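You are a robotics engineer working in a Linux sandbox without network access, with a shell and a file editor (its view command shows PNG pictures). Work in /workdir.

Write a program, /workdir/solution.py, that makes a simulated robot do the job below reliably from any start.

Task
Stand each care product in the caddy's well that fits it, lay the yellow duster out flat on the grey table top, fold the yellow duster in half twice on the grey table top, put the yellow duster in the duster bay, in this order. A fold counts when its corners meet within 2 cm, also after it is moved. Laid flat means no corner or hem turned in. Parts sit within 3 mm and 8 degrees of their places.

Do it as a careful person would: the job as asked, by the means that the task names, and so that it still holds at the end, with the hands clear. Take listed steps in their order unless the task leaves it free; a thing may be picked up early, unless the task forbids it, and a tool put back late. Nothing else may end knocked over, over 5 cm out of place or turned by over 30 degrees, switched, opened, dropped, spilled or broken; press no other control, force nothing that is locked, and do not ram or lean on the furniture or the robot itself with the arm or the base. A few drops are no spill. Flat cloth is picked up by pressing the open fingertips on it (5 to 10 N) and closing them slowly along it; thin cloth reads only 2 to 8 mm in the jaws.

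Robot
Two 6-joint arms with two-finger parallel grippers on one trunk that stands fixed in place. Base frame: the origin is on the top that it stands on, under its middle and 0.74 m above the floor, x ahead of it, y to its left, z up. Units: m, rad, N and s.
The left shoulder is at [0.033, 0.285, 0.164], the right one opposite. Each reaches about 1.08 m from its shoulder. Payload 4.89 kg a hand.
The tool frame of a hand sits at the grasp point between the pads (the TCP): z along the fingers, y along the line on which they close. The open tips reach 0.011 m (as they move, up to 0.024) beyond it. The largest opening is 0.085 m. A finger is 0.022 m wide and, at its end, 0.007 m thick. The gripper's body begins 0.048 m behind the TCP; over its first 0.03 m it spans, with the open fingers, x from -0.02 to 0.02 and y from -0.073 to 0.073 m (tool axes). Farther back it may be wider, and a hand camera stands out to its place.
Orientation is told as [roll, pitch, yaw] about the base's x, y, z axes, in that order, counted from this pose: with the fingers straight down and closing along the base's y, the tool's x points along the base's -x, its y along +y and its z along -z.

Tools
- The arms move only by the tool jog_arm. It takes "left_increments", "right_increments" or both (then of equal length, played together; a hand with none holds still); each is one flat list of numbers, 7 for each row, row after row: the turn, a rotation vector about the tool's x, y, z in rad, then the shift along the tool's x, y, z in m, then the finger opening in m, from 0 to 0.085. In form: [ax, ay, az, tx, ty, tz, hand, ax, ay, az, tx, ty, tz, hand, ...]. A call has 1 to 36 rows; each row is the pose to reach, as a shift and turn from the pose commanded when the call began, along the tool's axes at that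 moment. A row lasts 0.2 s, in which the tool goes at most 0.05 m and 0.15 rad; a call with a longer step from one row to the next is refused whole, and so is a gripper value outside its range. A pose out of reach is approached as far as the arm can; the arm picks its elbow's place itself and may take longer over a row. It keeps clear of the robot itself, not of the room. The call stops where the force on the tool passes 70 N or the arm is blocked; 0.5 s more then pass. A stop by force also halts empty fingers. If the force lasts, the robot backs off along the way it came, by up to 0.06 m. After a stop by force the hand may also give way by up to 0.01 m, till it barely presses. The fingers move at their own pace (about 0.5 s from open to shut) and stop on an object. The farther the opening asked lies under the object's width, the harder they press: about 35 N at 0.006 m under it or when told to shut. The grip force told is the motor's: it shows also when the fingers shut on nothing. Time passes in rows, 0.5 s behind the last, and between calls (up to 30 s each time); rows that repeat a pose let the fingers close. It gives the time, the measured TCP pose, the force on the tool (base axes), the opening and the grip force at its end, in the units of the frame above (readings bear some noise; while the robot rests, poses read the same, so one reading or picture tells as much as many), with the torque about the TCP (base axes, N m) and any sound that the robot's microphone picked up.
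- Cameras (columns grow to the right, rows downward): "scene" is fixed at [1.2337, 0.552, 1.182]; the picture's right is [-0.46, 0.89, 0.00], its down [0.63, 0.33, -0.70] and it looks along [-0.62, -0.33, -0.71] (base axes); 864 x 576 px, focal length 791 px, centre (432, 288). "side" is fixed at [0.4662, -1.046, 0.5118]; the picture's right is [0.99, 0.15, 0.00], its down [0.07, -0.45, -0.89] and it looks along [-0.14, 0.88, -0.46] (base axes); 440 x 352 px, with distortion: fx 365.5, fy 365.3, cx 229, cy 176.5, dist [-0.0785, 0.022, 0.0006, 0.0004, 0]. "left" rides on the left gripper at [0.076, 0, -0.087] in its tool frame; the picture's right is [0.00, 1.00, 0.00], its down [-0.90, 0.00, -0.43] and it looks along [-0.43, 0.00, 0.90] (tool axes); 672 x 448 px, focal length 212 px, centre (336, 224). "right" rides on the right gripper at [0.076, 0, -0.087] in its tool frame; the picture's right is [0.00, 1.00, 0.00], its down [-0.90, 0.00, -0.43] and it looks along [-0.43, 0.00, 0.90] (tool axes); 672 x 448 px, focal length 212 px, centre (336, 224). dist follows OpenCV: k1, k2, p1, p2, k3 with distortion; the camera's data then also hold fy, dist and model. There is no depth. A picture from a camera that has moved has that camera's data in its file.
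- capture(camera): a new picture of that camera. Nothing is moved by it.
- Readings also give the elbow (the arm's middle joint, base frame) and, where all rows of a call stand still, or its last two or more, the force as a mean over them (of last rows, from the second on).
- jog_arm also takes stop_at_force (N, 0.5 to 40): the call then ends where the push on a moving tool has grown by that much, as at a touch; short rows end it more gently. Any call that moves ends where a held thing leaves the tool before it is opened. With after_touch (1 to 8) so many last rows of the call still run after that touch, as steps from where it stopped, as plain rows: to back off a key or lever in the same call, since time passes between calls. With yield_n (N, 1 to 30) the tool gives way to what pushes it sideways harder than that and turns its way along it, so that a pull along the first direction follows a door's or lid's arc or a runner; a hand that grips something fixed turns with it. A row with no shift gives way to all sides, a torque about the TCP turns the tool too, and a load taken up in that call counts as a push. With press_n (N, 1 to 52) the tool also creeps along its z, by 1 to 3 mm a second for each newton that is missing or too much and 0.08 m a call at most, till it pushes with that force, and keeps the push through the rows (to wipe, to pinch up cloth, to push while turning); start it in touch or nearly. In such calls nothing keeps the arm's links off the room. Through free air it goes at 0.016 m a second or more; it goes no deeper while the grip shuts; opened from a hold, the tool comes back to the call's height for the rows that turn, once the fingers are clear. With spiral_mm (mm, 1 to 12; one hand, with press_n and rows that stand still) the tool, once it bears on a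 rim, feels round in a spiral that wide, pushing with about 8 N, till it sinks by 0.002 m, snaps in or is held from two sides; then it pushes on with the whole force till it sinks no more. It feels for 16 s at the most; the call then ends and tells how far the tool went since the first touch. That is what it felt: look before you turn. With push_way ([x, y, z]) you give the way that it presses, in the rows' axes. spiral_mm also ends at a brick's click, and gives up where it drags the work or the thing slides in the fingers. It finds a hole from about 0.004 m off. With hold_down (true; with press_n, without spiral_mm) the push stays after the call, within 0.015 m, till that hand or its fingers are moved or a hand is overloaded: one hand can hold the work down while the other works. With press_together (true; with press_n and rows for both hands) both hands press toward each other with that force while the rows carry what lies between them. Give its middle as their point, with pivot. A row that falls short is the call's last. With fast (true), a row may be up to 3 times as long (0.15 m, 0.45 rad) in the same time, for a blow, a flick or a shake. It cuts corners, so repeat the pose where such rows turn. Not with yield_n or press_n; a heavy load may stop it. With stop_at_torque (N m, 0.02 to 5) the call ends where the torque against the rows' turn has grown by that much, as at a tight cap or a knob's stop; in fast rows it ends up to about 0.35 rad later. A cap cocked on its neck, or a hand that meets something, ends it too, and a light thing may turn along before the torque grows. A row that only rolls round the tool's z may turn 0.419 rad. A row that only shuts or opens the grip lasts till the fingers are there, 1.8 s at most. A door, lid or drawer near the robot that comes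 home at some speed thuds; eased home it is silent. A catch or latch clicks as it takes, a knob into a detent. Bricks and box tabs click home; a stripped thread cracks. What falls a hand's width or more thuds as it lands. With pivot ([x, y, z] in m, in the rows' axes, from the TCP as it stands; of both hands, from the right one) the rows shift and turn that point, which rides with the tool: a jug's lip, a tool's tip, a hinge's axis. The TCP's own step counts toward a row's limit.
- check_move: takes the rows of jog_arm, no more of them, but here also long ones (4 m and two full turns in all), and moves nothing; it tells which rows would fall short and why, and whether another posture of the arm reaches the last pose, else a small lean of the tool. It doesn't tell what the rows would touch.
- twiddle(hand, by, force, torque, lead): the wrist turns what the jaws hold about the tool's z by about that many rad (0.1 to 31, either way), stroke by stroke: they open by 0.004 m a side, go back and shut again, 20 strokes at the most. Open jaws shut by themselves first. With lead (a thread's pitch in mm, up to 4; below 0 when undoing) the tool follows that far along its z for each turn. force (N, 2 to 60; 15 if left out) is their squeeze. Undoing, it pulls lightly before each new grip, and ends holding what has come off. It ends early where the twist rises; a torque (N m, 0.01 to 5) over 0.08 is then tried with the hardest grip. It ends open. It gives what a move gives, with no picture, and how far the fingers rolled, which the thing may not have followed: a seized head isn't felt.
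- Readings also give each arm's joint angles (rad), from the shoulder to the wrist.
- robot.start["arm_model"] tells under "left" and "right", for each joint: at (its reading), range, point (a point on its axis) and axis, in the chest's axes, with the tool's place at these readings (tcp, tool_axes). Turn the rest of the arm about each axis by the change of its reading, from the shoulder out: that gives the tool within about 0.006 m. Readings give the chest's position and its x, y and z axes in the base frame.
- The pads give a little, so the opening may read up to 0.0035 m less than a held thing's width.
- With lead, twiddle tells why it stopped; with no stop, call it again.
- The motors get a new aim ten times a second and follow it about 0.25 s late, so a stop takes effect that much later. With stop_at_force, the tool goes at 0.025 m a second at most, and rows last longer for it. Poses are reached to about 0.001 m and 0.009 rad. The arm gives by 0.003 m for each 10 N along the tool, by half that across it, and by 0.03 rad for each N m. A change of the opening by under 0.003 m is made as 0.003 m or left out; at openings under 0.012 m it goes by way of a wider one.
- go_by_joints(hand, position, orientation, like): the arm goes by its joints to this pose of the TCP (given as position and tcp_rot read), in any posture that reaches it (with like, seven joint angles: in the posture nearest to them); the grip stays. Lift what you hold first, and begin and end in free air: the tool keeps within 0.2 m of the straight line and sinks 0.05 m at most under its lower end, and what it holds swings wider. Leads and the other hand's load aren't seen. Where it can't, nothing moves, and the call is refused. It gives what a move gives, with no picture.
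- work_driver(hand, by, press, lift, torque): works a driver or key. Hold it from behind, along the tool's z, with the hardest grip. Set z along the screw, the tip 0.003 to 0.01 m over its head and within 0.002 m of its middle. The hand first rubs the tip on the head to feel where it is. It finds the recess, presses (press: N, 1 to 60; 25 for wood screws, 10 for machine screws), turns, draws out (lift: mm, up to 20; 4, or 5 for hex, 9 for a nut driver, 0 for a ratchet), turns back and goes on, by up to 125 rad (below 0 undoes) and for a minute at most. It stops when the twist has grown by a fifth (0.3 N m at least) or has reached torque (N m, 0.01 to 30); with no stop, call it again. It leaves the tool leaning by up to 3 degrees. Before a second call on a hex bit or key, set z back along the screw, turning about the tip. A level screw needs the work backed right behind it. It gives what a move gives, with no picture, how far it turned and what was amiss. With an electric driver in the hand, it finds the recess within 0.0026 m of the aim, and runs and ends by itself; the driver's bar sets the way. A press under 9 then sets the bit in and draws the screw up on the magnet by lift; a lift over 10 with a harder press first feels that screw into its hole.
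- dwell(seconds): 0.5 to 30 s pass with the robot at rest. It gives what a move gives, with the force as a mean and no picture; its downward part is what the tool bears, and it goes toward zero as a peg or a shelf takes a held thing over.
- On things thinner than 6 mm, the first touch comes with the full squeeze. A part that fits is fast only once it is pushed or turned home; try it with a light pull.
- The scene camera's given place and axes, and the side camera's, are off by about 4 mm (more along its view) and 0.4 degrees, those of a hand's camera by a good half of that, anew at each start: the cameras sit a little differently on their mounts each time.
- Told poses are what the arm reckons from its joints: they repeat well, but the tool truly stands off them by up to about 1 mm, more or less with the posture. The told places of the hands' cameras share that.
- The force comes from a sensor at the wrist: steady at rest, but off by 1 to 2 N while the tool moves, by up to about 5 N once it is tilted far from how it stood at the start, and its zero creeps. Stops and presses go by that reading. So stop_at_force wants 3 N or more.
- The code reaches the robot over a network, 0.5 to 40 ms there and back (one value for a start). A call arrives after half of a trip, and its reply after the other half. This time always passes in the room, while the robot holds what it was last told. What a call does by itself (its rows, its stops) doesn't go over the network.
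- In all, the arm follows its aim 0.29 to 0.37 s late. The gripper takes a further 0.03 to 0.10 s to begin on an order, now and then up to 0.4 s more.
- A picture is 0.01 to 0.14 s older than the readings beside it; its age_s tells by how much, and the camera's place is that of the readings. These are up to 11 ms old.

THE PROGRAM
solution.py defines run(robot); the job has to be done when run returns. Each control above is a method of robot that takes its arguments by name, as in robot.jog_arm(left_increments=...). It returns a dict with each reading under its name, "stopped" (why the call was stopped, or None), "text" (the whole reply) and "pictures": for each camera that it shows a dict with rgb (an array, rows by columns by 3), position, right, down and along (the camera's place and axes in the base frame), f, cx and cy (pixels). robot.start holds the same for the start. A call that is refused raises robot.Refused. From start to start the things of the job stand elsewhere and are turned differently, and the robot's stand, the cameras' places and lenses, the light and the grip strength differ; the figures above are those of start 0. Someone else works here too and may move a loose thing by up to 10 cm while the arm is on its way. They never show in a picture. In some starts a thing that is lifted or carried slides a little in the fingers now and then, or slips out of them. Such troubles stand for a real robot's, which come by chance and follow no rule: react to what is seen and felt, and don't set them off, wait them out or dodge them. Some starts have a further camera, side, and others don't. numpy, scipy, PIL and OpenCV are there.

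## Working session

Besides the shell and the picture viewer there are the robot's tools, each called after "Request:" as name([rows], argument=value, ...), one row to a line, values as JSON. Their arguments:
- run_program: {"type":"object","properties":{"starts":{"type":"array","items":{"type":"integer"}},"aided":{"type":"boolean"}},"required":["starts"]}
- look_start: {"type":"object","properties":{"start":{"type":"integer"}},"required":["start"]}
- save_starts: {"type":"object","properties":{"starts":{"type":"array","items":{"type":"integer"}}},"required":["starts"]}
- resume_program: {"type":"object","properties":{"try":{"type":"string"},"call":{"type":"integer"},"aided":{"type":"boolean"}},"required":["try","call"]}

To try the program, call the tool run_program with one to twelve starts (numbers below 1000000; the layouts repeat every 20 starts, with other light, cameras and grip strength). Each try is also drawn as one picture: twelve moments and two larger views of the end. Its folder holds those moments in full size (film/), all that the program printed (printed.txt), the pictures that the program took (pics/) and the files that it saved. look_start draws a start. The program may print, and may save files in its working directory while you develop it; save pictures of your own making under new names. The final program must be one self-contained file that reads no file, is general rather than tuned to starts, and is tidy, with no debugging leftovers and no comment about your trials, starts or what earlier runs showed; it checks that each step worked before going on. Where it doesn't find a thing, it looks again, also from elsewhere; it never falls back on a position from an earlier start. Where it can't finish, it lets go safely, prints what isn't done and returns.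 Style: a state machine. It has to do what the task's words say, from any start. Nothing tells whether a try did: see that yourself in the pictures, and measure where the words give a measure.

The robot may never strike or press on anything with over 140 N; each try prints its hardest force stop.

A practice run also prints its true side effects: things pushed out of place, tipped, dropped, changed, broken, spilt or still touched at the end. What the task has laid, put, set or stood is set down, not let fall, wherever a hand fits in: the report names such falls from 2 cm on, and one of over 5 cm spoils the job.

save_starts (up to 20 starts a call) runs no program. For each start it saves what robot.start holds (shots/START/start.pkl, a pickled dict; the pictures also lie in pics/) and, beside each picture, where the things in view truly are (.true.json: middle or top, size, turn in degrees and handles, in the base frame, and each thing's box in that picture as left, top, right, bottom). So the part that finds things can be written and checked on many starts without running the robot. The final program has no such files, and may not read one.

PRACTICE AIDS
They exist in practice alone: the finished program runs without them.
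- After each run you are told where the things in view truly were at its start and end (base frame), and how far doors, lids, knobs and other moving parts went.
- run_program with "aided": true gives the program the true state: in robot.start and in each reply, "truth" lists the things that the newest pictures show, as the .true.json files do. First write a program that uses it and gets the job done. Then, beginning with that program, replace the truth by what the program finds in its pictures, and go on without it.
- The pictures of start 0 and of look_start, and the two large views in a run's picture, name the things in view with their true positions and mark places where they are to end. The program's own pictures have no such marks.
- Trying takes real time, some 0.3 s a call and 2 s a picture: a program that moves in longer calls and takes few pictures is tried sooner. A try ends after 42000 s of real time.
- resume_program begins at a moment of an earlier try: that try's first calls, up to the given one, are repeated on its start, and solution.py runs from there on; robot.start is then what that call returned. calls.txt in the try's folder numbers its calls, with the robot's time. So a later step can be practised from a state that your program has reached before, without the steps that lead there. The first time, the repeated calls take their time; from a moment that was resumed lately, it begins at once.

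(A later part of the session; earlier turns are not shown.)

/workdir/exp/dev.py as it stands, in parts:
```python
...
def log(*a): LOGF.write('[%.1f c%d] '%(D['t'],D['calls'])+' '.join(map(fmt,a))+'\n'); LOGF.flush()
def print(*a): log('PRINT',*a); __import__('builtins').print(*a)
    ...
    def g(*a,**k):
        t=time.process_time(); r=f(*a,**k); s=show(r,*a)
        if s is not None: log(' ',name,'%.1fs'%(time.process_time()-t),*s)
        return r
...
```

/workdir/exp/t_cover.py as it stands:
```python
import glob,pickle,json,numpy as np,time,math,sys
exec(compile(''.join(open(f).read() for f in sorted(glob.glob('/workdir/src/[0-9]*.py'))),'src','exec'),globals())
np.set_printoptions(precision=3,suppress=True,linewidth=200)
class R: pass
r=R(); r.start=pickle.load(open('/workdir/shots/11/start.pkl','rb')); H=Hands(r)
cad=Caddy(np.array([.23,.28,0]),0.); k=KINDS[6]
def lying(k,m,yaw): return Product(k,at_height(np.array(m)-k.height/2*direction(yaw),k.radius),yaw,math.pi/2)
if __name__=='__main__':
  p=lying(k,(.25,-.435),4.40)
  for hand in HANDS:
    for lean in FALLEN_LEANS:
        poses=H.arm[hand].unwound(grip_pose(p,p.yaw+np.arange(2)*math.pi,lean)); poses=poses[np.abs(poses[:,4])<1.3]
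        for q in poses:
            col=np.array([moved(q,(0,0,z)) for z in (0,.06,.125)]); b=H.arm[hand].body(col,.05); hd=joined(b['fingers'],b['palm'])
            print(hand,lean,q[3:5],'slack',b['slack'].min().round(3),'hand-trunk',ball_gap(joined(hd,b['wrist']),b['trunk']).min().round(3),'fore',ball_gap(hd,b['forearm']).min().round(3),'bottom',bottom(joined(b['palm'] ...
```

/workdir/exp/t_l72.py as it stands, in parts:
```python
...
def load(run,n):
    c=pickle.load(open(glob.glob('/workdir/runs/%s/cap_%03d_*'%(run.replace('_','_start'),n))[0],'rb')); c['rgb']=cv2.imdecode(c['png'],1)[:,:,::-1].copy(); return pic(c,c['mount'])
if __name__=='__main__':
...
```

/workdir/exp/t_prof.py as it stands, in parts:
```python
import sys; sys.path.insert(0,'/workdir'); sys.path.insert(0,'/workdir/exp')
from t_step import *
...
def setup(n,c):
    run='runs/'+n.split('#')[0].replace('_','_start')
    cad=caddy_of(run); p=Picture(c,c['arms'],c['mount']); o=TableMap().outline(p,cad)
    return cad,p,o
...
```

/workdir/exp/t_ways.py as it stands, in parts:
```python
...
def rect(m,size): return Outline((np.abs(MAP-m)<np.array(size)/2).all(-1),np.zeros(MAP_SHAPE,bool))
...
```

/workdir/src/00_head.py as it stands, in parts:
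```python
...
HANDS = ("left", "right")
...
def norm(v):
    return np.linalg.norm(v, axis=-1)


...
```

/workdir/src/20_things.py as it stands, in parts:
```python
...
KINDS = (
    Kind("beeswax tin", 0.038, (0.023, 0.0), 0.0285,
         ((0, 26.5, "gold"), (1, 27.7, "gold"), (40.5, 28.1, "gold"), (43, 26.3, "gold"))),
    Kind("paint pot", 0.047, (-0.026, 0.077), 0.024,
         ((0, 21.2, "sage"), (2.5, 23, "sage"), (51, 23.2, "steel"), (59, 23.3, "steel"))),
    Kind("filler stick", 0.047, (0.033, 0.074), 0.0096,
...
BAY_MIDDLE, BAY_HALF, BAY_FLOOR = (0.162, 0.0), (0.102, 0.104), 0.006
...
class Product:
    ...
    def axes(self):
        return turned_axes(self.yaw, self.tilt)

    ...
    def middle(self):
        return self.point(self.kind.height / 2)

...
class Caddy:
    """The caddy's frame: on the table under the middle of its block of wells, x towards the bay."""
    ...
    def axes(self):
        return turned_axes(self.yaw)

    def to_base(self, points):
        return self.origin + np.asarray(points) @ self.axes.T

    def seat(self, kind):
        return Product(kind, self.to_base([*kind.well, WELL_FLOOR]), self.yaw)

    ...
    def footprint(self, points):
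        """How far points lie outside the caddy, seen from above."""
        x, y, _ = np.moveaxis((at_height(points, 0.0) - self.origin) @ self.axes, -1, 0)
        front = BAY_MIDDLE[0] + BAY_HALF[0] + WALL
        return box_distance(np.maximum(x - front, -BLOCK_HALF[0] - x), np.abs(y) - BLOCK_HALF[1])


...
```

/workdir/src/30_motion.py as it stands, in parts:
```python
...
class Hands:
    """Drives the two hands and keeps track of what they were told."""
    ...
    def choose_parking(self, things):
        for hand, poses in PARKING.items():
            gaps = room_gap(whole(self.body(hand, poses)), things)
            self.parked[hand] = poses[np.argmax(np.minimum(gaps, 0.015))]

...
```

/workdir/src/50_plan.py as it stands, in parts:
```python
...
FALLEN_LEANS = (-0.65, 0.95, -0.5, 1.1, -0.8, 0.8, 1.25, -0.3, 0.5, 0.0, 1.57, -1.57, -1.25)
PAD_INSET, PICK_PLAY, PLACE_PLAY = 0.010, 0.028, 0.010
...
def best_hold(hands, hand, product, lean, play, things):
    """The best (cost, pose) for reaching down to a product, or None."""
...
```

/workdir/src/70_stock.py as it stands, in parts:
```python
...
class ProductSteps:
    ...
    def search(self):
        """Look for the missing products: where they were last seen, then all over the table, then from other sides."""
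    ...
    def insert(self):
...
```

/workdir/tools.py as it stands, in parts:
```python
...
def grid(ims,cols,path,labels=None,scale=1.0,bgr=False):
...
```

```bash
cd /workdir; grep "PRINT\|note.*wax brush" runs/062_start18/log.txt | cut -c1-200 | tail -12; echo; grep "lies_flat\|  find \|PRINT\|next_to" runs/085_start71/log.txt | awk '/area/{p=1} p' | cut -c1-150 | tail -52; echo; grep "FOLDED\|stepped\|STATE [NS]" runs/085_start75/log.txt runs/085_start79/log.txt runs/085_start77/log.txt -h | cut -c1-200 | grep -v "SPREAD\|SMOOTH\|SE[AT]\|SURV"
```

```text
[28.2 c17]   note 0.0s wax brush@[0.3868, -0.235, 0.0009] y-0.00 t-0.00 true [[0.386, -0.236, 0.053], [0.0, 0.106], 0]
[47.6 c23] PRINT carry: stopped in row 2 (right hand): the held thing left the tool; the commanded pose is now the measured one
[68.6 c34] PRINT carry: stopped in row 2 (right hand): the held thing left the tool; the commanded pose is now the measured one
[222.2 c132]   note 0.0s wax brush@[0.3864, -0.2374, 0.0007] y-0.00 t-0.00 true [[0.386, -0.236, 0.053], [0.0, 0.106], 0]
[226.3 c134]   note 0.0s wax brush@[0.3868, -0.2371, 0.001] y-0.00 t0.00 true [[0.386, -0.236, 0.053], [0.0, 0.106], 0]
[229.9 c136] PRINT carry: stopped in row 2 (left hand): the held thing left the tool; the commanded pose is now the measured one
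[235.2 c139]   note 0.0s wax brush@[0.3708, -0.238, 0.0123] y3.12 t1.57 true [[0.318, -0.238, 0.012], [-0.006, 0.03], 89]
[748.2 c386] PRINT The fold is not true, so the duster is opened again.
[1016.3 c510] PRINT The fold is not true, so the duster is opened again.
[1020.1 c511] PRINT Not done: the wax brush is not in its well; the duster is not folded and in its bay

[459.5 c201]   find 0.4s area 0.325 cut 0.00 sides [244.0, 158.0, 256.0, 139.0] dent 64 corners [[[0.189, -0.001], 175], [[0.206, -0.082], 151], [[0.2
[459.5 c201]   lies_flat 0.0s False
[459.5 c201]   next_to_unfold 0.0s HANG [1.8442, 1.912, 1.9986]
[484.3 c213]   find 0.4s area 0.687 cut 0.00 sides [300.0, 311.0, 273.0, 276.0] dent 70 corners [[[0.272, -0.392], 153], [[0.382, -0.502], 92], [[0.51
[484.3 c213]   lies_flat 0.0s False
[484.3 c213]   next_to_unfold 0.0s OPEN_OUT [-1.2816, -0.8411, 0.2329]
[514.6 c226]   find 0.4s area 0.599 cut 0.00 sides [257.0, 210.0, 380.0, 220.0] dent 57 corners [[[0.435, -0.293], 106], [[0.463, -0.262], 137], [[0.4
[514.6 c226]   lies_flat 0.0s False
[514.6 c226]   next_to_unfold 0.0s SPREAD [-0.8133, -0.6569, 0.1993]
[542.3 c239]   find 0.4s area 0.994 cut 0.00 sides [329.0, 302.0, 315.0, 332.0] dent 17 corners [[[0.173, -0.22], 93], [[0.457, -0.2], 126], [[0.485, 
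[542.3 c239]   lies_flat 0.0s False
[542.3 c239]   next_to_unfold 0.0s SMOOTH [-1.7785, -1.5975, -0.721]
[554.8 c246]   find 0.4s area 1.018 cut 0.00 sides [314.0, 314.0, 332.0, 331.0] dent 27 corners [[[0.141, -0.215], 87], [[0.42, -0.216], 126], [[0.463
[554.8 c246]   lies_flat 0.0s False
[554.8 c246]   next_to_unfold 0.0s SMOOTH [-1.8415, -1.5002, -0.8613]
[566.5 c253]   find 0.4s area 0.997 cut 0.00 sides [304.0, 308.0, 330.0, 334.0] dent 19 corners [[[0.197, -0.21], 90], [[0.48, -0.204], 117], [[0.519,
[566.5 c253]   lies_flat 0.0s False
[566.5 c253]   next_to_unfold 0.0s SPREAD [-1.8367, -1.7168, -0.874]
[593.2 c265]   find 0.4s area 1.006 cut 0.00 sides [333.0, 304.0, 314.0, 334.0] dent 27 corners [[[0.202, -0.236], 88], [[0.47, -0.191], 125], [[0.507
[593.2 c265]   lies_flat 0.0s False
[593.2 c265]   next_to_unfold 0.0s SMOOTH [-2.4613, -1.9095, -0.6976]
[604.9 c272]   find 0.4s area 0.995 cut 0.00 sides [334.0, 302.0, 312.0, 329.0] dent 23 corners [[[0.241, -0.208], 87], [[0.513, -0.169], 131], [[0.55
[604.9 c272]   lies_flat 0.0s False
[604.9 c272]   next_to_unfold 0.0s SMOOTH [-2.5181, -1.928, -0.6736]
[617.2 c279]   find 0.4s area 1.007 cut 0.00 sides [335.0, 307.0, 312.0, 330.0] dent 23 corners [[[0.229, -0.206], 88], [[0.503, -0.156], 127], [[0.53
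[617.2 c279]   lies_flat 0.0s False
[617.2 c279]   next_to_unfold 0.0s SPREAD [-2.4756, -1.799, -0.7407]
[643.6 c291]   find 0.4s area 1.017 cut 0.00 sides [317.0, 315.0, 324.0, 334.0] dent 26 corners [[[0.155, -0.214], 90], [[0.424, -0.217], 142], [[0.48
[643.6 c291]   lies_flat 0.0s False
[643.6 c291]   next_to_unfold 0.0s SMOOTH [-1.9518, -1.2187, -1.0475]
[656.1 c298]   find 0.4s area 1.019 cut 0.00 sides [314.0, 315.0, 331.0, 331.0] dent 26 corners [[[0.128, -0.211], 88], [[0.404, -0.216], 136], [[0.45
[656.1 c298]   lies_flat 0.0s False
[656.1 c298]   next_to_unfold 0.0s SMOOTH [-2.0089, -1.2878, -1.1426]
[668.0 c305]   find 0.4s area 1.002 cut 0.00 sides [302.0, 314.0, 329.0, 334.0] dent 22 corners [[[0.181, -0.201], 91], [[0.458, -0.214], 127], [[0.50
[668.0 c305]   lies_flat 0.0s False
[668.0 c305]   next_to_unfold 0.0s SPREAD [-1.9141, -1.4353, -1.0091]
[677.6 c310] PRINT spread: stopped in row 4 (right hand): the held thing left the tool; the commanded pose is now the measured one
[695.1 c319]   find 0.7s area 0.355 cut 0.00 sides [213.0, 175.0, 284.0, 155.0] dent 69 corners [[[0.248, -0.027], 121], [[0.307, 0.016], 160], [[0.43
[695.1 c319]   lies_flat 0.0s False
[695.1 c319]   next_to_unfold 0.0s HANG [0.561, 1.5898, 1.6908]
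[722.3 c331]   find 0.4s area 0.450 cut 0.00 sides [318.0, 183.0, 207.0, 206.0] dent 55 corners [[[0.378, -0.501], 132], [[0.417, -0.508], 88], [[0.51
[722.3 c331]   lies_flat 0.0s False
[722.3 c331]   next_to_unfold 0.0s OPEN_OUT [-1.4221, -1.035, -0.7183]
[756.9 c344]   find 0.4s area 0.467 cut 0.00 sides [329.0, 202.0, 214.0, 197.0] dent 59 corners [[[0.212, -0.3], 124], [[0.248, -0.322], 102], [[0.412
[756.9 c344]   lies_flat 0.0s False
[756.9 c344]   next_to_unfold 0.0s SPREAD [-1.3172, -1.1102, -0.9484]
[766.0 c348] PRINT spread: the duster was not pinched
[773.8 c352] PRINT Not done: the wax brush is not in its well; the duster is not folded and in its bay

[438.7 c225] STATE SLIDE
[452.7 c232] FOLDED? 0 True gap 0 sides [318.0, 324.0, 319.0, 322.0] dent 3 top 0.006 [[294, 168, 1], [617, 163, -1], [617, -163, -5], [292, -158, 1]]
[477.7 c246] FOLDED? 1 True gap 6 sides [327.0, 163.0, 331.0, 159.0] dent 5 top 0.011 [[287, 168, 1], [292, 167, 4], [291, -157, 7], [291, -158, 2]]
[477.7 c246] STATE SLIDE
[495.7 c253] FOLDED? 1 True gap 5 sides [164.0, 331.0, 160.0, 325.0] dent 5 top 0.011 [[616, 66, -4], [615, 61, -2], [291, 64, 6], [290, 64, 2]]
[541.2 c267] FOLDED? 2 True gap 9 sides [161.0, 167.0, 170.0, 167.0] dent 4 top 0.016 [[289, 64, 4], [284, 58, 4], [290, 64, 3], [290, 64, 1]]
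[541.2 c267] STATE SLIDE
[553.7 c274] FOLDED? 2 True gap 9 sides [165.0, 161.0, 168.0, 172.0] dent 5 top 0.015 [[454, 96, 4], [450, 90, 4], [455, 97, 3], [455, 97, 1]]
[553.7 c274] STATE STOW
[599.8 c286]   stepped 0.0s False
[599.8 c286] FOLDED? 2 True gap 8 sides [168.0, 171.0, 168.0, 162.0] dent 5 top 0.021 [[386, 256, 11], [389, 251, 10], [384, 255, 9], [384, 256, 7]]
[599.8 c286] STATE NUDGE
[609.2 c293]   stepped 0.0s True
[609.2 c293] FOLDED? 2 False gap 8 sides [165.0, 157.0, 185.0, 173.0] dent 12 top 0.02 [[368, 237, 11], [371, 233, 10], [366, 237, 9], [365, 238, 7]]
[325.4 c181] STATE SLIDE
[342.0 c189] FOLDED? 0 True gap 0 sides [321.0, 320.0, 324.0, 319.0] dent 3 top 0.007 [[292, -159, 1], [294, 166, 3], [614, 162, -10], [618, -161, -3]]
[369.6 c203] FOLDED? 1 True gap 8 sides [332.0, 161.0, 326.0, 162.0] dent 4 top 0.01 [[291, -159, 1], [291, 166, 1], [285, 161, 3], [291, -164, 2]]
[369.6 c203] STATE SLIDE
[387.6 c211] FOLDED? 1 False gap 8 sides [338.0, 161.0, 329.0, 162.0] dent 4 top 0.009 [[609, -94, 1], [282, -86, 1], [288, -91, 3], [614, -94, 1]]
[624.2 c315] STATE SLIDE
[639.1 c322] FOLDED? 0 True gap 0 sides [316.0, 319.0, 323.0, 320.0] dent 9 top 0.008 [[616, -158, -7], [619, 152, -6], [299, 179, 1], [295, -148, 1]]
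[664.7 c336] FOLDED? 1 True gap 16 sides [158.0, 332.0, 162.0, 326.0] dent 4 top 0.012 [[291, -150, 7], [296, 164, 5], [297, 179, 1], [294, -147, 1]]
[664.7 c336] STATE SLIDE
[683.3 c344] FOLDED? 1 True gap 20 sides [158.0, 335.0, 160.0, 325.0] dent 5 top 0.011 [[292, 63, 4], [608, 65, 7], [619, 65, -10], [294, 60, 1]]
[715.0 c358] FOLDED? 2 True gap 13 sides [168.0, 162.0, 170.0, 169.0] dent 5 top 0.025 [[292, 64, 3], [296, 54, 4], [288, 55, 8], [296, 62, 1]]
[715.0 c358] STATE SLIDE
[727.4 c365] FOLDED? 2 True gap 12 sides [167.0, 162.0, 168.0, 170.0] dent 5 top 0.022 [[454, 102, 3], [458, 92, 4], [450, 93, 8], [457, 100, 1]]
[727.4 c365] STATE STOW
[763.0 c377]   stepped 0.0s False
[763.0 c377] FOLDED? 2 True gap 12 sides [165.0, 168.0, 165.0, 166.0] dent 5 top 0.027 [[374, 252, 9], [383, 255, 10], [382, 253, 16], [374, 255, 7]]
[315.4 c180] STATE SLIDE
[330.0 c188] FOLDED? 0 True gap 0 sides [324.0, 322.0, 322.0, 326.0] dent 4 top 0.007 [[290, 158, 1], [616, 161, -1], [618, -161, -1], [293, -169, 6]]
[355.0 c202] FOLDED? 1 True gap 6 sides [326.0, 160.0, 331.0, 165.0] dent 3 top 0.015 [[290, 158, 1], [285, 155, 2], [291, -168, 3], [290, -170, 1]]
[355.0 c202] STATE SLIDE
[372.9 c210] FOLDED? 1 True gap 6 sides [165.0, 324.0, 161.0, 333.0] dent 4 top 0.014 [[289, -95, 1], [292, -100, 2], [615, -93, -2], [617, -95, -4]]
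[409.7 c224] FOLDED? 2 True gap 7 sides [167.0, 169.0, 168.0, 168.0] dent 3 top 0.017 [[289, -96, 1], [291, -100, 2], [285, -96, 3], [286, -97, 5]]
[409.7 c224] STATE SLIDE
[423.0 c232] FOLDED? 2 True gap 8 sides [166.0, 168.0, 168.0, 169.0] dent 4 top 0.017 [[455, -57, 1], [457, -62, 2], [451, -57, 4], [453, -58, 5]]
[423.0 c232] STATE STOW
[455.7 c244]   stepped 0.0s False
[455.7 c244] FOLDED? 2 True gap 6 sides [164.0, 166.0, 170.0, 165.0] dent 4 top 0.022 [[533, 272, 7], [535, 271, 9], [531, 267, 10], [530, 271, 12]]
[455.7 c244] STATE NUDGE
[466.7 c251]   stepped 0.0s False
[466.7 c251] FOLDED? 2 True gap 6 sides [163.0, 167.0, 171.0, 165.0] dent 4 top 0.022 [[527, 253, 7], [529, 252, 9], [525, 248, 10], [524, 252, 12]]
```

```bash
cd /workdir; cat seq.py | head -30; python3 seq.py 085 71 0 18 0.0016 6
```

```text
"""seq.py run starts first n res: the duster before each action, with the pinches that followed"""
import sys,glob,tools,cv2,numpy as np,re
def actions(run):
    A=[]; last=None; state=None
    for l in open(run+'/log.txt'):
        m=re.search(r'cap (\d+) \w+ inspect',l)
        if m: last=int(m[1])
        if ' STATE ' in l: state=l.split()[-1]
        if state=='INSPECT' and re.search(r'\]   find ',l): A.append(dict(cap=last,line=l,pinch=[],state='',var='',note=''))
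        if not A: continue
        if ' STATE ' in l and state not in('INSPECT','RECOVER_DUSTER') and not A[-1]['state']: A[-1]['state']=state
        if 'VARIANT' in l: A[-1]['var']=l.split('VARIANT')[1].split()[0]
        if 'PRINT' in l: A[-1]['note']='!'
        if 'best_plan' in l and 'None' not in l: A[-1]['pinch']=eval(l.split('s ',1)[1].replace('left','"l"').replace('right','"r"'))
    return A
if __name__=='__main__':
  pre=sys.argv[1]; starts=sys.argv[2].split(','); first=int(sys.argv[3]); n=int(sys.argv[4]); res=float(sys.argv[5]); cols=int(sys.argv[6]) if len(sys.argv)>6 else n
  ims=[];lab=[]
  for s in starts:
    run=f'runs/{pre}_start{s}'; A=actions(run); A=A[first:][:n]; cs={int(c['file'].split('cap_')[1][:3]):c for c in tools.caps(run,'inspect')}
    for a in A:
        c=cs[a['cap']]; d=c['truth']['yellow duster']; m=np.array(d['centre']); x0,y0=m[0]-.215,m[1]-.25
        T=tools.rect(c,x0,x0+.43,y0,y0+.50,.002,res).copy(); U=lambda p:tuple(np.array([(p[1]-y0)/res,(p[0]-x0)/res]).round().astype(int))
        for i,p in enumerate(d['own_corners']): cv2.circle(T,U(p),2,(0,0,255),-1); cv2.putText(T,str(i),tuple(np.add(U(p),3)),0,.4,(0,0,255),1)
        for h,p,w,*_ in a['pinch']: cv2.line(T,U(p),U(np.subtract(p,np.multiply(w,.05))),(255,0,0),2)
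        ims.append(T); lab.append('%s#%d %.2f %s%s%s'%(s,a['cap'],d['lies_open'],a['state'][:2],a['var'],a['note']))
    for _ in range(n-len(A)): ims.append(np.zeros((9,9,3),'u1')); lab.append('')
  tools.grid(ims,cols,'v/g.png',lab,1)
```

View /workdir/v/g.png

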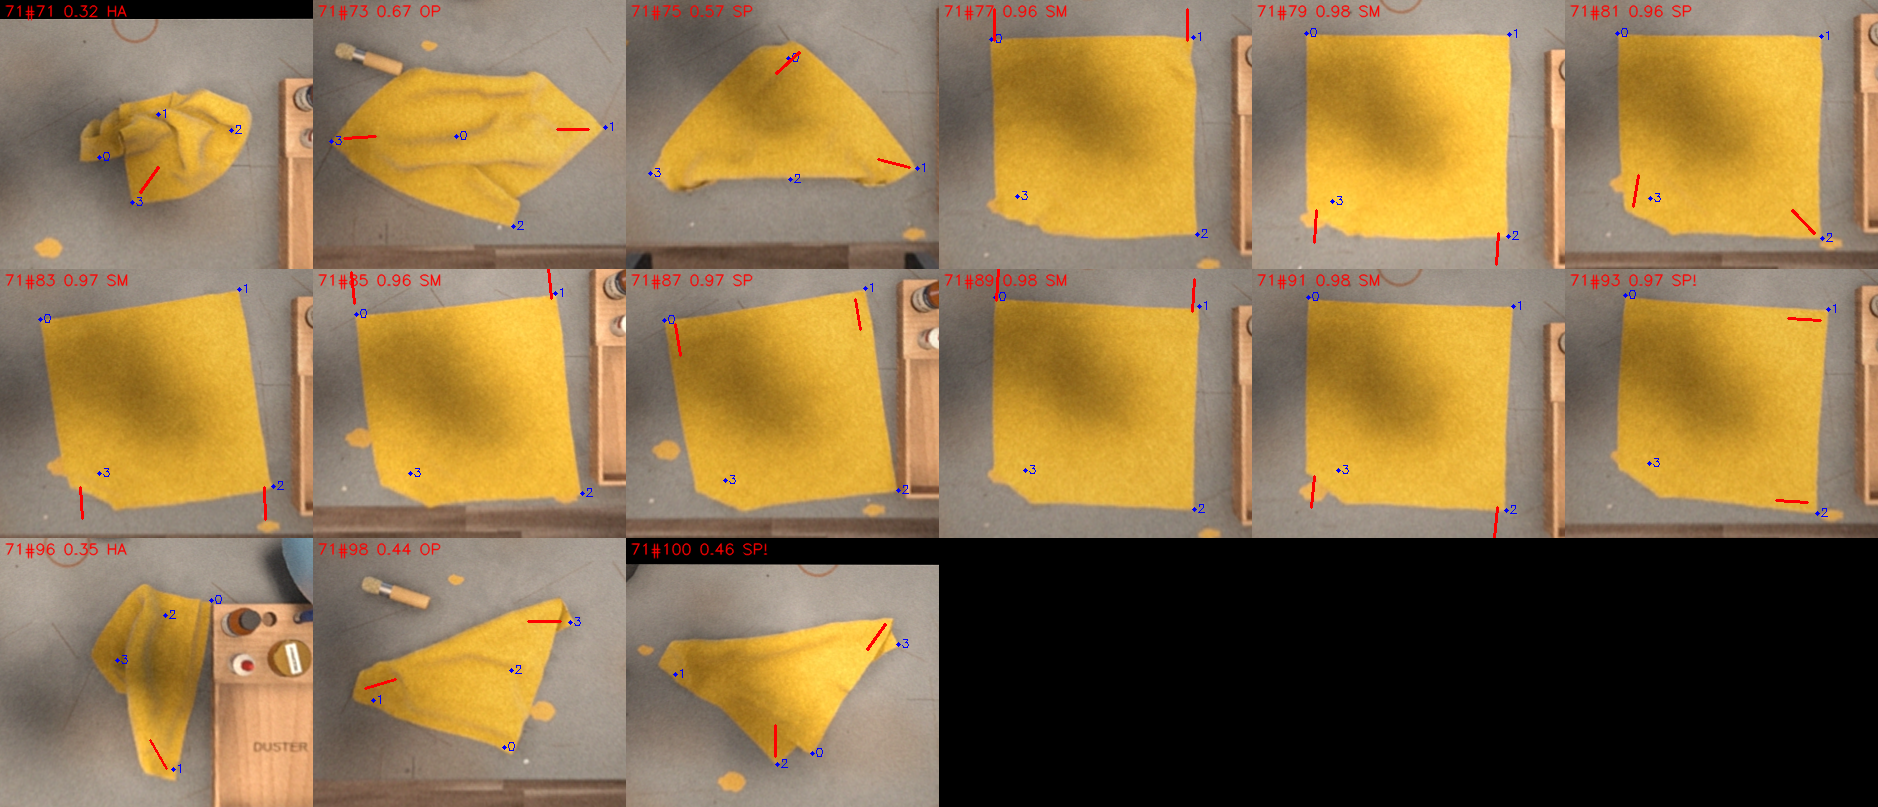

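```bash
cd /workdir; cat > exp/t_bay.py <<'E'
import sys; sys.path.insert(0,'/workdir'); sys.path.insert(0,'/workdir/exp')
from t_prof import *
ims=[];lab=[]
for spec in sys.argv[1:]:
    run,ns=spec.split(':')
    for n in ns.split(','):
        c=pickle.load(open(glob.glob('runs/%s/cap_%03d_*'%(run.replace('_','_start'),int(n)))[0],'rb')); c['rgb']=cv2.imdecode(c['png'],1)[:,:,::-1].copy()
        cad,p,o=setup(run,c); m=cad.to_base((*BAY_MIDDLE,0)); x0,y0=m[0]-.13,m[1]-.13; res=.0007
        T=tools.rect(c,x0,x0+.26,y0,y0+.26,.01,res).copy(); U=lambda p:(int((p[1]-y0)/res),int((p[0]-x0)/res))
        for q in o.points[::2]: cv2.circle(T,U(q),1,(255,0,0),-1)
        for q in c['truth']['yellow duster']['own_corners']: cv2.circle(T,U(q),2,(0,0,255),-1)
        loc=(o.points-m[:2])@cad.axes[:2,:2]*1000
        print(spec,n,loc.min(0).round(),loc.max(0).round(),'true middle',((np.array(c['truth']['yellow duster']['centre'][:2])-m[:2])*1000).round(),(o.sides*1000).round())
        ims.append(T); lab.append(run+'#'+n)
tools.grid(ims,4,'v/g.png',lab)
E
python3 exp/t_bay.py 085_75:93,95 085_77:78,80 085_61:86 085_65:90 085_66:83 085_68:80 085_69:81 085_74:79 085_79:106
```

```text
085_75:93,95 93 [-78. -78.] [112. 109.] true middle [11. 12.] [168. 171. 168. 162.]
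085_75:93,95 95 [-100. -108.] [91. 93.] true middle [-7. -6.] [165. 157. 185. 173.]
085_77:78,80 78 [-84. -74.] [ 93. 105.] true middle [ 7. 11.] [164. 166. 170. 165.]
085_77:78,80 80 [-90. -91.] [87. 88.] true middle [ 1. -7.] [163. 167. 171. 165.]
085_61:86 86 [-84. -80.] [ 95. 100.] true middle [10. 10.] [164. 165. 166. 165.]
085_65:90 90 [-81. -78.] [ 98. 103.] true middle [10. 11.] [164. 164. 170. 167.]
085_66:83 83 [-82. -77.] [93. 95.] true middle [6. 9.] [167. 171. 163. 164.]
085_68:80 80 [-83. -85.] [ 99. 102.] true middle [10.  8.] [166. 165. 168. 167.]
085_69:81 81 [-82. -81.] [100. 101.] true middle [13.  7.] [163. 164. 170. 167.]
085_74:79 79 [-85. -88.] [100.  96.] true middle [1. 2.] [170. 167. 162. 166.]
085_79:106 106 [-85. -80.] [100. 102.] true middle [3. 9.] [165. 168. 165. 166.]
```

View /workdir/v/g.png

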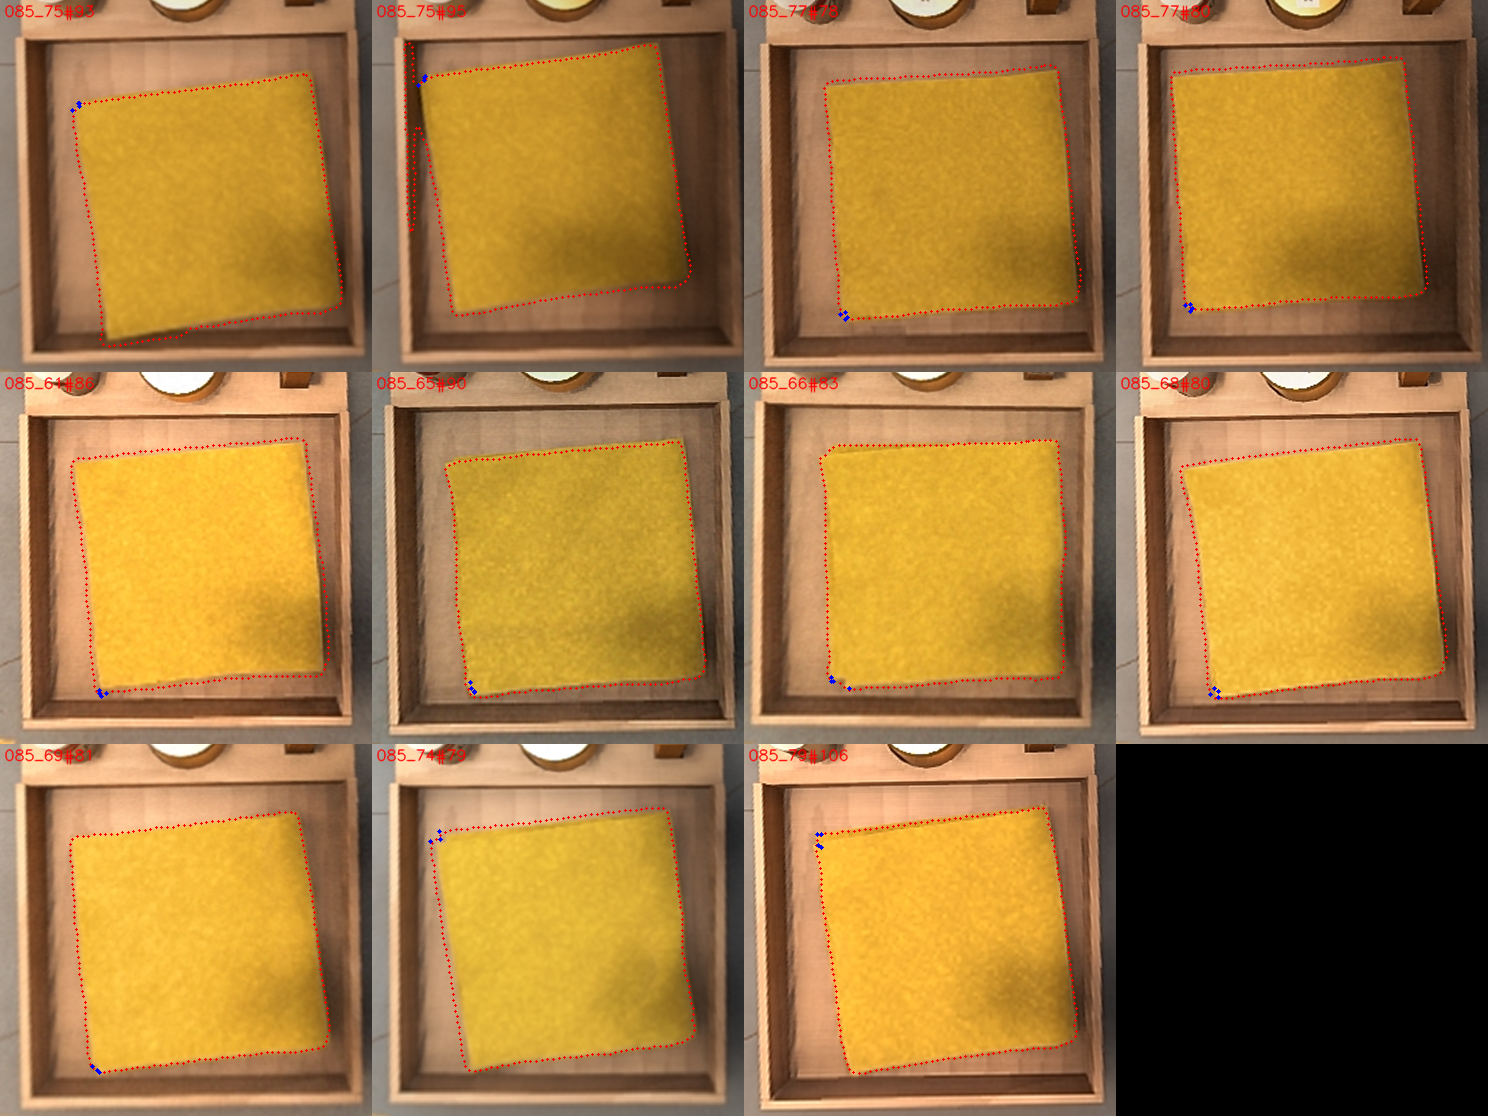

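```bash
cd /workdir; grep -v "  jog\|  cap" runs/062_start18/log.txt | awk '/229.9/{p=1} p' | cut -c1-200 | head -24; ls runs/085_start72 | head -5; ls runs/085_start72/pics | head; sed -n 38,46p runs/085_start72/calls.txt | cut -c1-400; python3 - <<'E'
import glob,re,collections,numpy as np
W=collections.defaultdict(list)
for r in sorted(glob.glob('/workdir/runs/08[3-5]_start*/log.txt')):
    kind=None;st=None
    for l in open(r):
        if ' STATE ' in l: st=l.split()[-1]
        m=re.search(r'locate \S+ (.*?)@',l)
        if m: kind=m[1]
        if st=='INSERT' and '  jog' in l:
            ws=re.findall(r' w (\S+)',l)
            if len(ws)==1: W[kind].append(float(ws[0]))
for k,v in W.items():
    v=np.array(v); m=np.median(v); v=v[v<m+.003]; print(k,np.percentile(v,[0,2,50,98,100]).round(4))
E
python3 -c "
import sys; sys.path.insert(0,'/workdir')
from vt import *
print([(k.name,round(k.width,4)) for k in KINDS])"
```

```text
[229.9 c136] PRINT carry: stopped in row 2 (left hand): the held thing left the tool; the commanded pose is now the measured one
[229.9 c136] STATE RECOVER_PRODUCT
[230.8 c137] STATE CHOOSE
[230.8 c137] STATE SEARCH
[235.2 c139]   review 0.0s missing [wax brush]
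[235.2 c139]   find 0.3s [] missing [wax brush]
[235.2 c139]   note 0.0s wax brush@[0.3708, -0.238, 0.0123] y3.12 t1.57 true [[0.318, -0.238, 0.012], [-0.006, 0.03], 89]
[235.2 c139]   find 1.8s [1.5708] missing []
[235.2 c139] STATE CHOOSE
[235.2 c139]   plan_transfer 0.1s wax brush None
[235.2 c139] STATE CHECK_WELLS
[240.2 c141]   refit_caddy 0.1s True [0.2812, 0.4299, 0.0] 0.0033
[240.2 c141]   review 0.1s missing [beeswax tin]
[240.2 c141] STATE SEARCH
[243.3 c143]   refit_caddy 0.1s True [0.281, 0.4292, 0.0] 0.0039
[243.3 c143]   review 0.1s missing [beeswax tin]
[243.3 c143]   note 0.0s beeswax tin@[0.3044, 0.4294, 0.006] y0.00 t-0.00 true [[0.303, 0.43, 0.028], [0.006, 0.049], 0]
[243.3 c143]   find 0.3s [] missing []
[243.3 c143]   find 0.0s [1.5708] missing []
[243.3 c143] STATE CHOOSE
[243.3 c143]   plan_transfer 0.1s wax brush None
[243.3 c143] STATE CHECK_WELLS
[247.5 c145]   refit_caddy 0.1s True [0.2809, 0.4283, 0.0] 0.0045
[247.5 c145] STATE INSPECT
calls.txt
cap_001_survey.pkl
cap_002_survey.pkl
cap_003_survey.pkl
cap_004_survey.pkl
000_left.json
000_left.png
000_right.json
000_right.png
000_scene.json
000_scene.png
000_side.json
000_side.png
002_left.json
002_left.png
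38 72.7 s capture
39 73.9 s jog_arm
40 74.9 s jog_arm
41 77.4 s jog_arm
42 79.7 s jog_arm
43 80.0 s capture
44 81.2 s jog_arm
45 83.1 s jog_arm
46 84.1 s jog_arm
beeswax tin [0.0547 0.0547 0.0552 0.0562 0.0562]
paint pot [0.0459 0.0459 0.0464 0.0469 0.0469]
filler stick [0.0179 0.0179 0.018  0.0181 0.0181]
scratch pen [0.0167 0.0167 0.0168 0.0169 0.0169]
glue bottle [0.0295 0.0295 0.0296 0.0301 0.0301]
oil bottle [0.0364 0.0364 0.0368 0.0372 0.0372]
wax brush [0.0223 0.0223 0.0237 0.0242 0.0242]
[('beeswax tin', 0.0561), ('paint pot', 0.0464), ('filler stick', 0.0178), ('scratch pen', 0.0166), ('glue bottle', 0.0302), ('oil bottle', 0.0376), ('wax brush', 0.0227)]
```

```bash
cd /workdir; cat > exp/t_cover2.py <<'E'
import sys; sys.path.insert(0,'/workdir/exp')
from t_cover import *
r.start=pickle.load(open('/workdir/shots/8/start.pkl','rb')); H=Hands(r); cad=Caddy(np.array([.28,.33,0]),0.)
things=[cad]+[cad.seat(q) for q in KINDS[:3]]; H.choose_parking(things)
k=KINDS[int(sys.argv[1])]
UPL=(-0.65, 0.95, -0.5, 1.1, -0.8, 0.8, 1.25)
ys=np.arange(-.56,.21,.06)
print('     ',' '.join('%8.2f'%y for y in ys))
for x in np.arange(.06,.6,.06):
    row=[]
    for y in ys:
        s=''
        for yaw in np.arange(8)*math.pi/4:
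            p=lying(k,(x,y),yaw)
            ok=lambda L:any(best_hold(H,h,p,l,PLACE_PLAY,things) for l in L for h in HANDS)
            s+='o' if min(norm(p.middle[:2]-H.arm[h].foot[:2]) for h in HANDS)<.11 or cad.footprint(p.middle)<.02 else '.' if ok(UPL) else '-' if ok(FALLEN_LEANS[7:]) else 'X'
        row.append(s)
    print('%.2f '%x,' '.join(row),flush=True)
E
timeout 570 python3 exp/t_cover2.py 6 > /tmp/c6.txt & timeout 570 python3 exp/t_cover2.py 1 > /tmp/c1.txt; wait; cat /tmp/c6.txt /tmp/c1.txt
```

```text
         -0.56    -0.50    -0.44    -0.38    -0.32    -0.26    -0.20    -0.14    -0.08    -0.02     0.04     0.10     0.16
0.06  XXXXX... oooooooo oooooooo oooooooo oooooooo X...XXXX .....XXX ..--.--- .XXXX.-. .XXXXXXX ..XXXXXX ..-.XX-. .---.-..
0.12  .XXXXX.. oooooooo oooooooo oooooooo X...XXXX ....XXXX ....XXXX ...-.--. ...--.-. ...---.. ...---.. ..--.-.. .---....
0.18  ..XXXX.. ..XXXX.. ..XXXXX. ...XXXXX ...XXXXX ....XXXX ....-X-. .....--. ........ ....-... ........ ..--.... ..--....
0.24  ..XXX... ..XXXX.. ...XXXX. ...XXXX. ...XXXX. ....XXX. ....---. .....-.. ........ ........ ........ ........ ..--....
0.30  ...--... ...--... ...--X.. ...---.. ...---.. ....--.. .....-.. ........ ........ ........ ........ ........ ...-....
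0.36  ...--... ....-... ...--... ....--.. ....-... ....-... ........ ........ ........ ........ ........ ........ ........
0.42  ........ ........ ........ ........ ........ ........ ........ ........ ........ ........ ........ ........ ........
0.48  ........ ........ ........ ........ ........ ........ ........ ........ ........ ........ ........ ........ ........
0.54  ........ ........ ........ ........ ........ ........ ........ ........ ........ ........ ........ ........ ........
0.60  ........ ........ ........ ........ ........ ........ ........ ........ ........ ........ ........ ........ ........
         -0.56    -0.50    -0.44    -0.38    -0.32    -0.26    -0.20    -0.14    -0.08    -0.02     0.04     0.10     0.16
0.06  XXXXX... oooooooo oooooooo oooooooo oooooooo X...XXXX .....XXX ..--.--- .XXXX.-. .XXXXXX. ..XXXXXX ..-.XX-X .---.-..
0.12  .XXXXX.. oooooooo oooooooo oooooooo X..XXXXX ....XXXX ....XXXX ...-.--. ...--.-. ...---.. ...---.. ..--.-.. ..--....
0.18  ..XXXX.. ..XXXX.. ..XXXXX. ...XXXXX ...XXXXX ....XXXX ....---. .....--. ........ ....-... ........ ..--.... ..--....
0.24  ..XXX... ..XXXX.. ...XXXX. ...XXXX. ...XXXX. ....-X-. ....---. .....-.. ........ ........ ........ ........ ..--....
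0.30  ...--... ...--... ...---.. ...---.. ....--.. ....--.. .....-.. ........ ........ ........ ........ ........ ...-....
0.36  ...--... ....-... ...--... ....--.. ....-... ....-... ........ ........ ........ ........ ........ ........ ........
0.42  ........ ........ ........ ........ ........ ........ ........ ........ ........ ........ ........ ........ ........
0.48  ........ ........ ........ ........ ........ ........ ........ ........ ........ ........ ........ ........ ........
0.54  ........ ........ ........ ........ ........ ........ ........ ........ ........ ........ ........ ........ ........
0.60  ........ ........ ........ ........ ........ ........ ........ ........ ........ ........ ........ ........ ........
```

```bash
cd /workdir; sed -i "s/ok(FALLEN_LEANS\[7:\])/ok(FALLEN_LEANS[7:]+(1.9,-1.9,2.2,-2.2))/; s/np.arange(.06,.6,.06)/np.arange(.06,.32,.06)/" exp/t_cover2.py; timeout 570 python3 exp/t_cover2.py 6 > /tmp/c6.txt & timeout 570 python3 exp/t_cover2.py 1 > /tmp/c1.txt; wait; cat /tmp/c6.txt /tmp/c1.txt; python3 - <<'E'
import glob,re
for r in sorted(glob.glob('/workdir/runs/0[0-9][0-9]_start*/log.txt')):
    seen=set()
    for l in open(r):
        m=re.search(r'note \S+ (.*?)@.* true \[\[(\S+), (\S+), (\S+)\], \[.*\], (\d+)\]',l)
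        if m and int(m[5])>20:
            k=(m[1],round(float(m[2]),2),round(float(m[3]),2))
            if k not in seen: seen.add(k); print(r[14:-8],k,m[4],m[5])
E
```

```text
         -0.56    -0.50    -0.44    -0.38    -0.32    -0.26    -0.20    -0.14    -0.08    -0.02     0.04     0.10     0.16
0.06  XX--X... oooooooo oooooooo oooooooo oooooooo X...XX-- .....--- ..--.--- .X---.-. .XXXXXXX ..XXXXXX ..-.---. .---.-..
0.12  .X--XX.. oooooooo oooooooo oooooooo X...XXXX ....X--- ....---- ...-.--. ...--.-. ...---.. ...---.. ..--.-.. .---....
0.18  ..---X.. ..X--X.. ..XXXXX. ...XX-XX ...XX--X ....---X ....---. .....--. ........ ....-... ........ ..--.... ..--....
0.24  ..---... ..----.. ...---X. ...---X. ...----. ....---. ....---. .....-.. ........ ........ ........ ........ ..--....
0.30  ...--... ...--... ...---.. ...---.. ...---.. ....--.. .....-.. ........ ........ ........ ........ ........ ...-....
         -0.56    -0.50    -0.44    -0.38    -0.32    -0.26    -0.20    -0.14    -0.08    -0.02     0.04     0.10     0.16
0.06  XX--X... oooooooo oooooooo oooooooo oooooooo X...XX-- .....--- ..--.--- .XX-X.-. .XXXXXX. ..XXXXXX ..-.---X .---.-..
0.12  .X--XX.. oooooooo oooooooo oooooooo X..XXXXX ....X--- ....---- ...-.--. ...--.-. ...---.. ...---.. ..--.-.. ..--....
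0.18  ..---X.. ..X--X.. ..XXXXX. ...XXXXX ...XX--X ....---X ....---. .....--. ........ ....-... ........ ..--.... ..--....
0.24  ..---... ..----.. ...---X. ...---X. ...----. ....---. ....---. .....-.. ........ ........ ........ ........ ..--....
0.30  ...--... ...--... ...---.. ...---.. ....--.. ....--.. .....-.. ........ ........ ........ ........ ........ ...-....
008_start3 ('scratch pen', 0.19, 0.35) 0.024 114
008_start6 ('scratch pen', 0.27, 0.26) 0.034 90
016_start10 ('glue bottle', 0.55, -0.19) 0.015 90
016_start10 ('glue bottle', 0.41, -0.11) 0.015 90
016_start10 ('glue bottle', 0.36, -0.09) 0.015 90
016_start13 ('oil bottle', 0.45, -0.08) 0.019 90
016_start13 ('oil bottle', 0.45, -0.07) 0.019 90
016_start16 ('oil bottle', 0.41, -0.17) 0.019 90
016_start16 ('oil bottle', 0.43, -0.07) 0.019 90
062_start18 ('wax brush', 0.32, -0.24) 0.012 89
083_start36 ('oil bottle', 0.23, -0.28) 0.019 90
083_start36 ('oil bottle', 0.36, -0.14) 0.019 90
084_start55 ('glue bottle', 0.32, -0.25) 0.015 90
084_start55 ('glue bottle', 0.43, -0.28) 0.015 90
085_start62 ('glue bottle', 0.48, -0.42) 0.015 90
085_start62 ('glue bottle', 0.37, -0.22) 0.015 90
085_start62 ('glue bottle', 0.37, -0.27) 0.015 90
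085_start62 ('wax brush', 0.22, -0.4) 0.012 89
085_start62 ('wax brush', 0.26, -0.41) 0.012 89
085_start62 ('wax brush', 0.33, -0.14) 0.012 89
085_start71 ('paint pot', 0.44, -0.04) 0.023 89
085_start71 ('wax brush', 0.25, -0.43) 0.012 89
085_start71 ('paint pot', 0.5, -0.02) 0.023 89
085_start71 ('glue bottle', 0.43, -0.22) 0.015 90
085_start72 ('paint pot', 0.37, -0.11) 0.023 89
```

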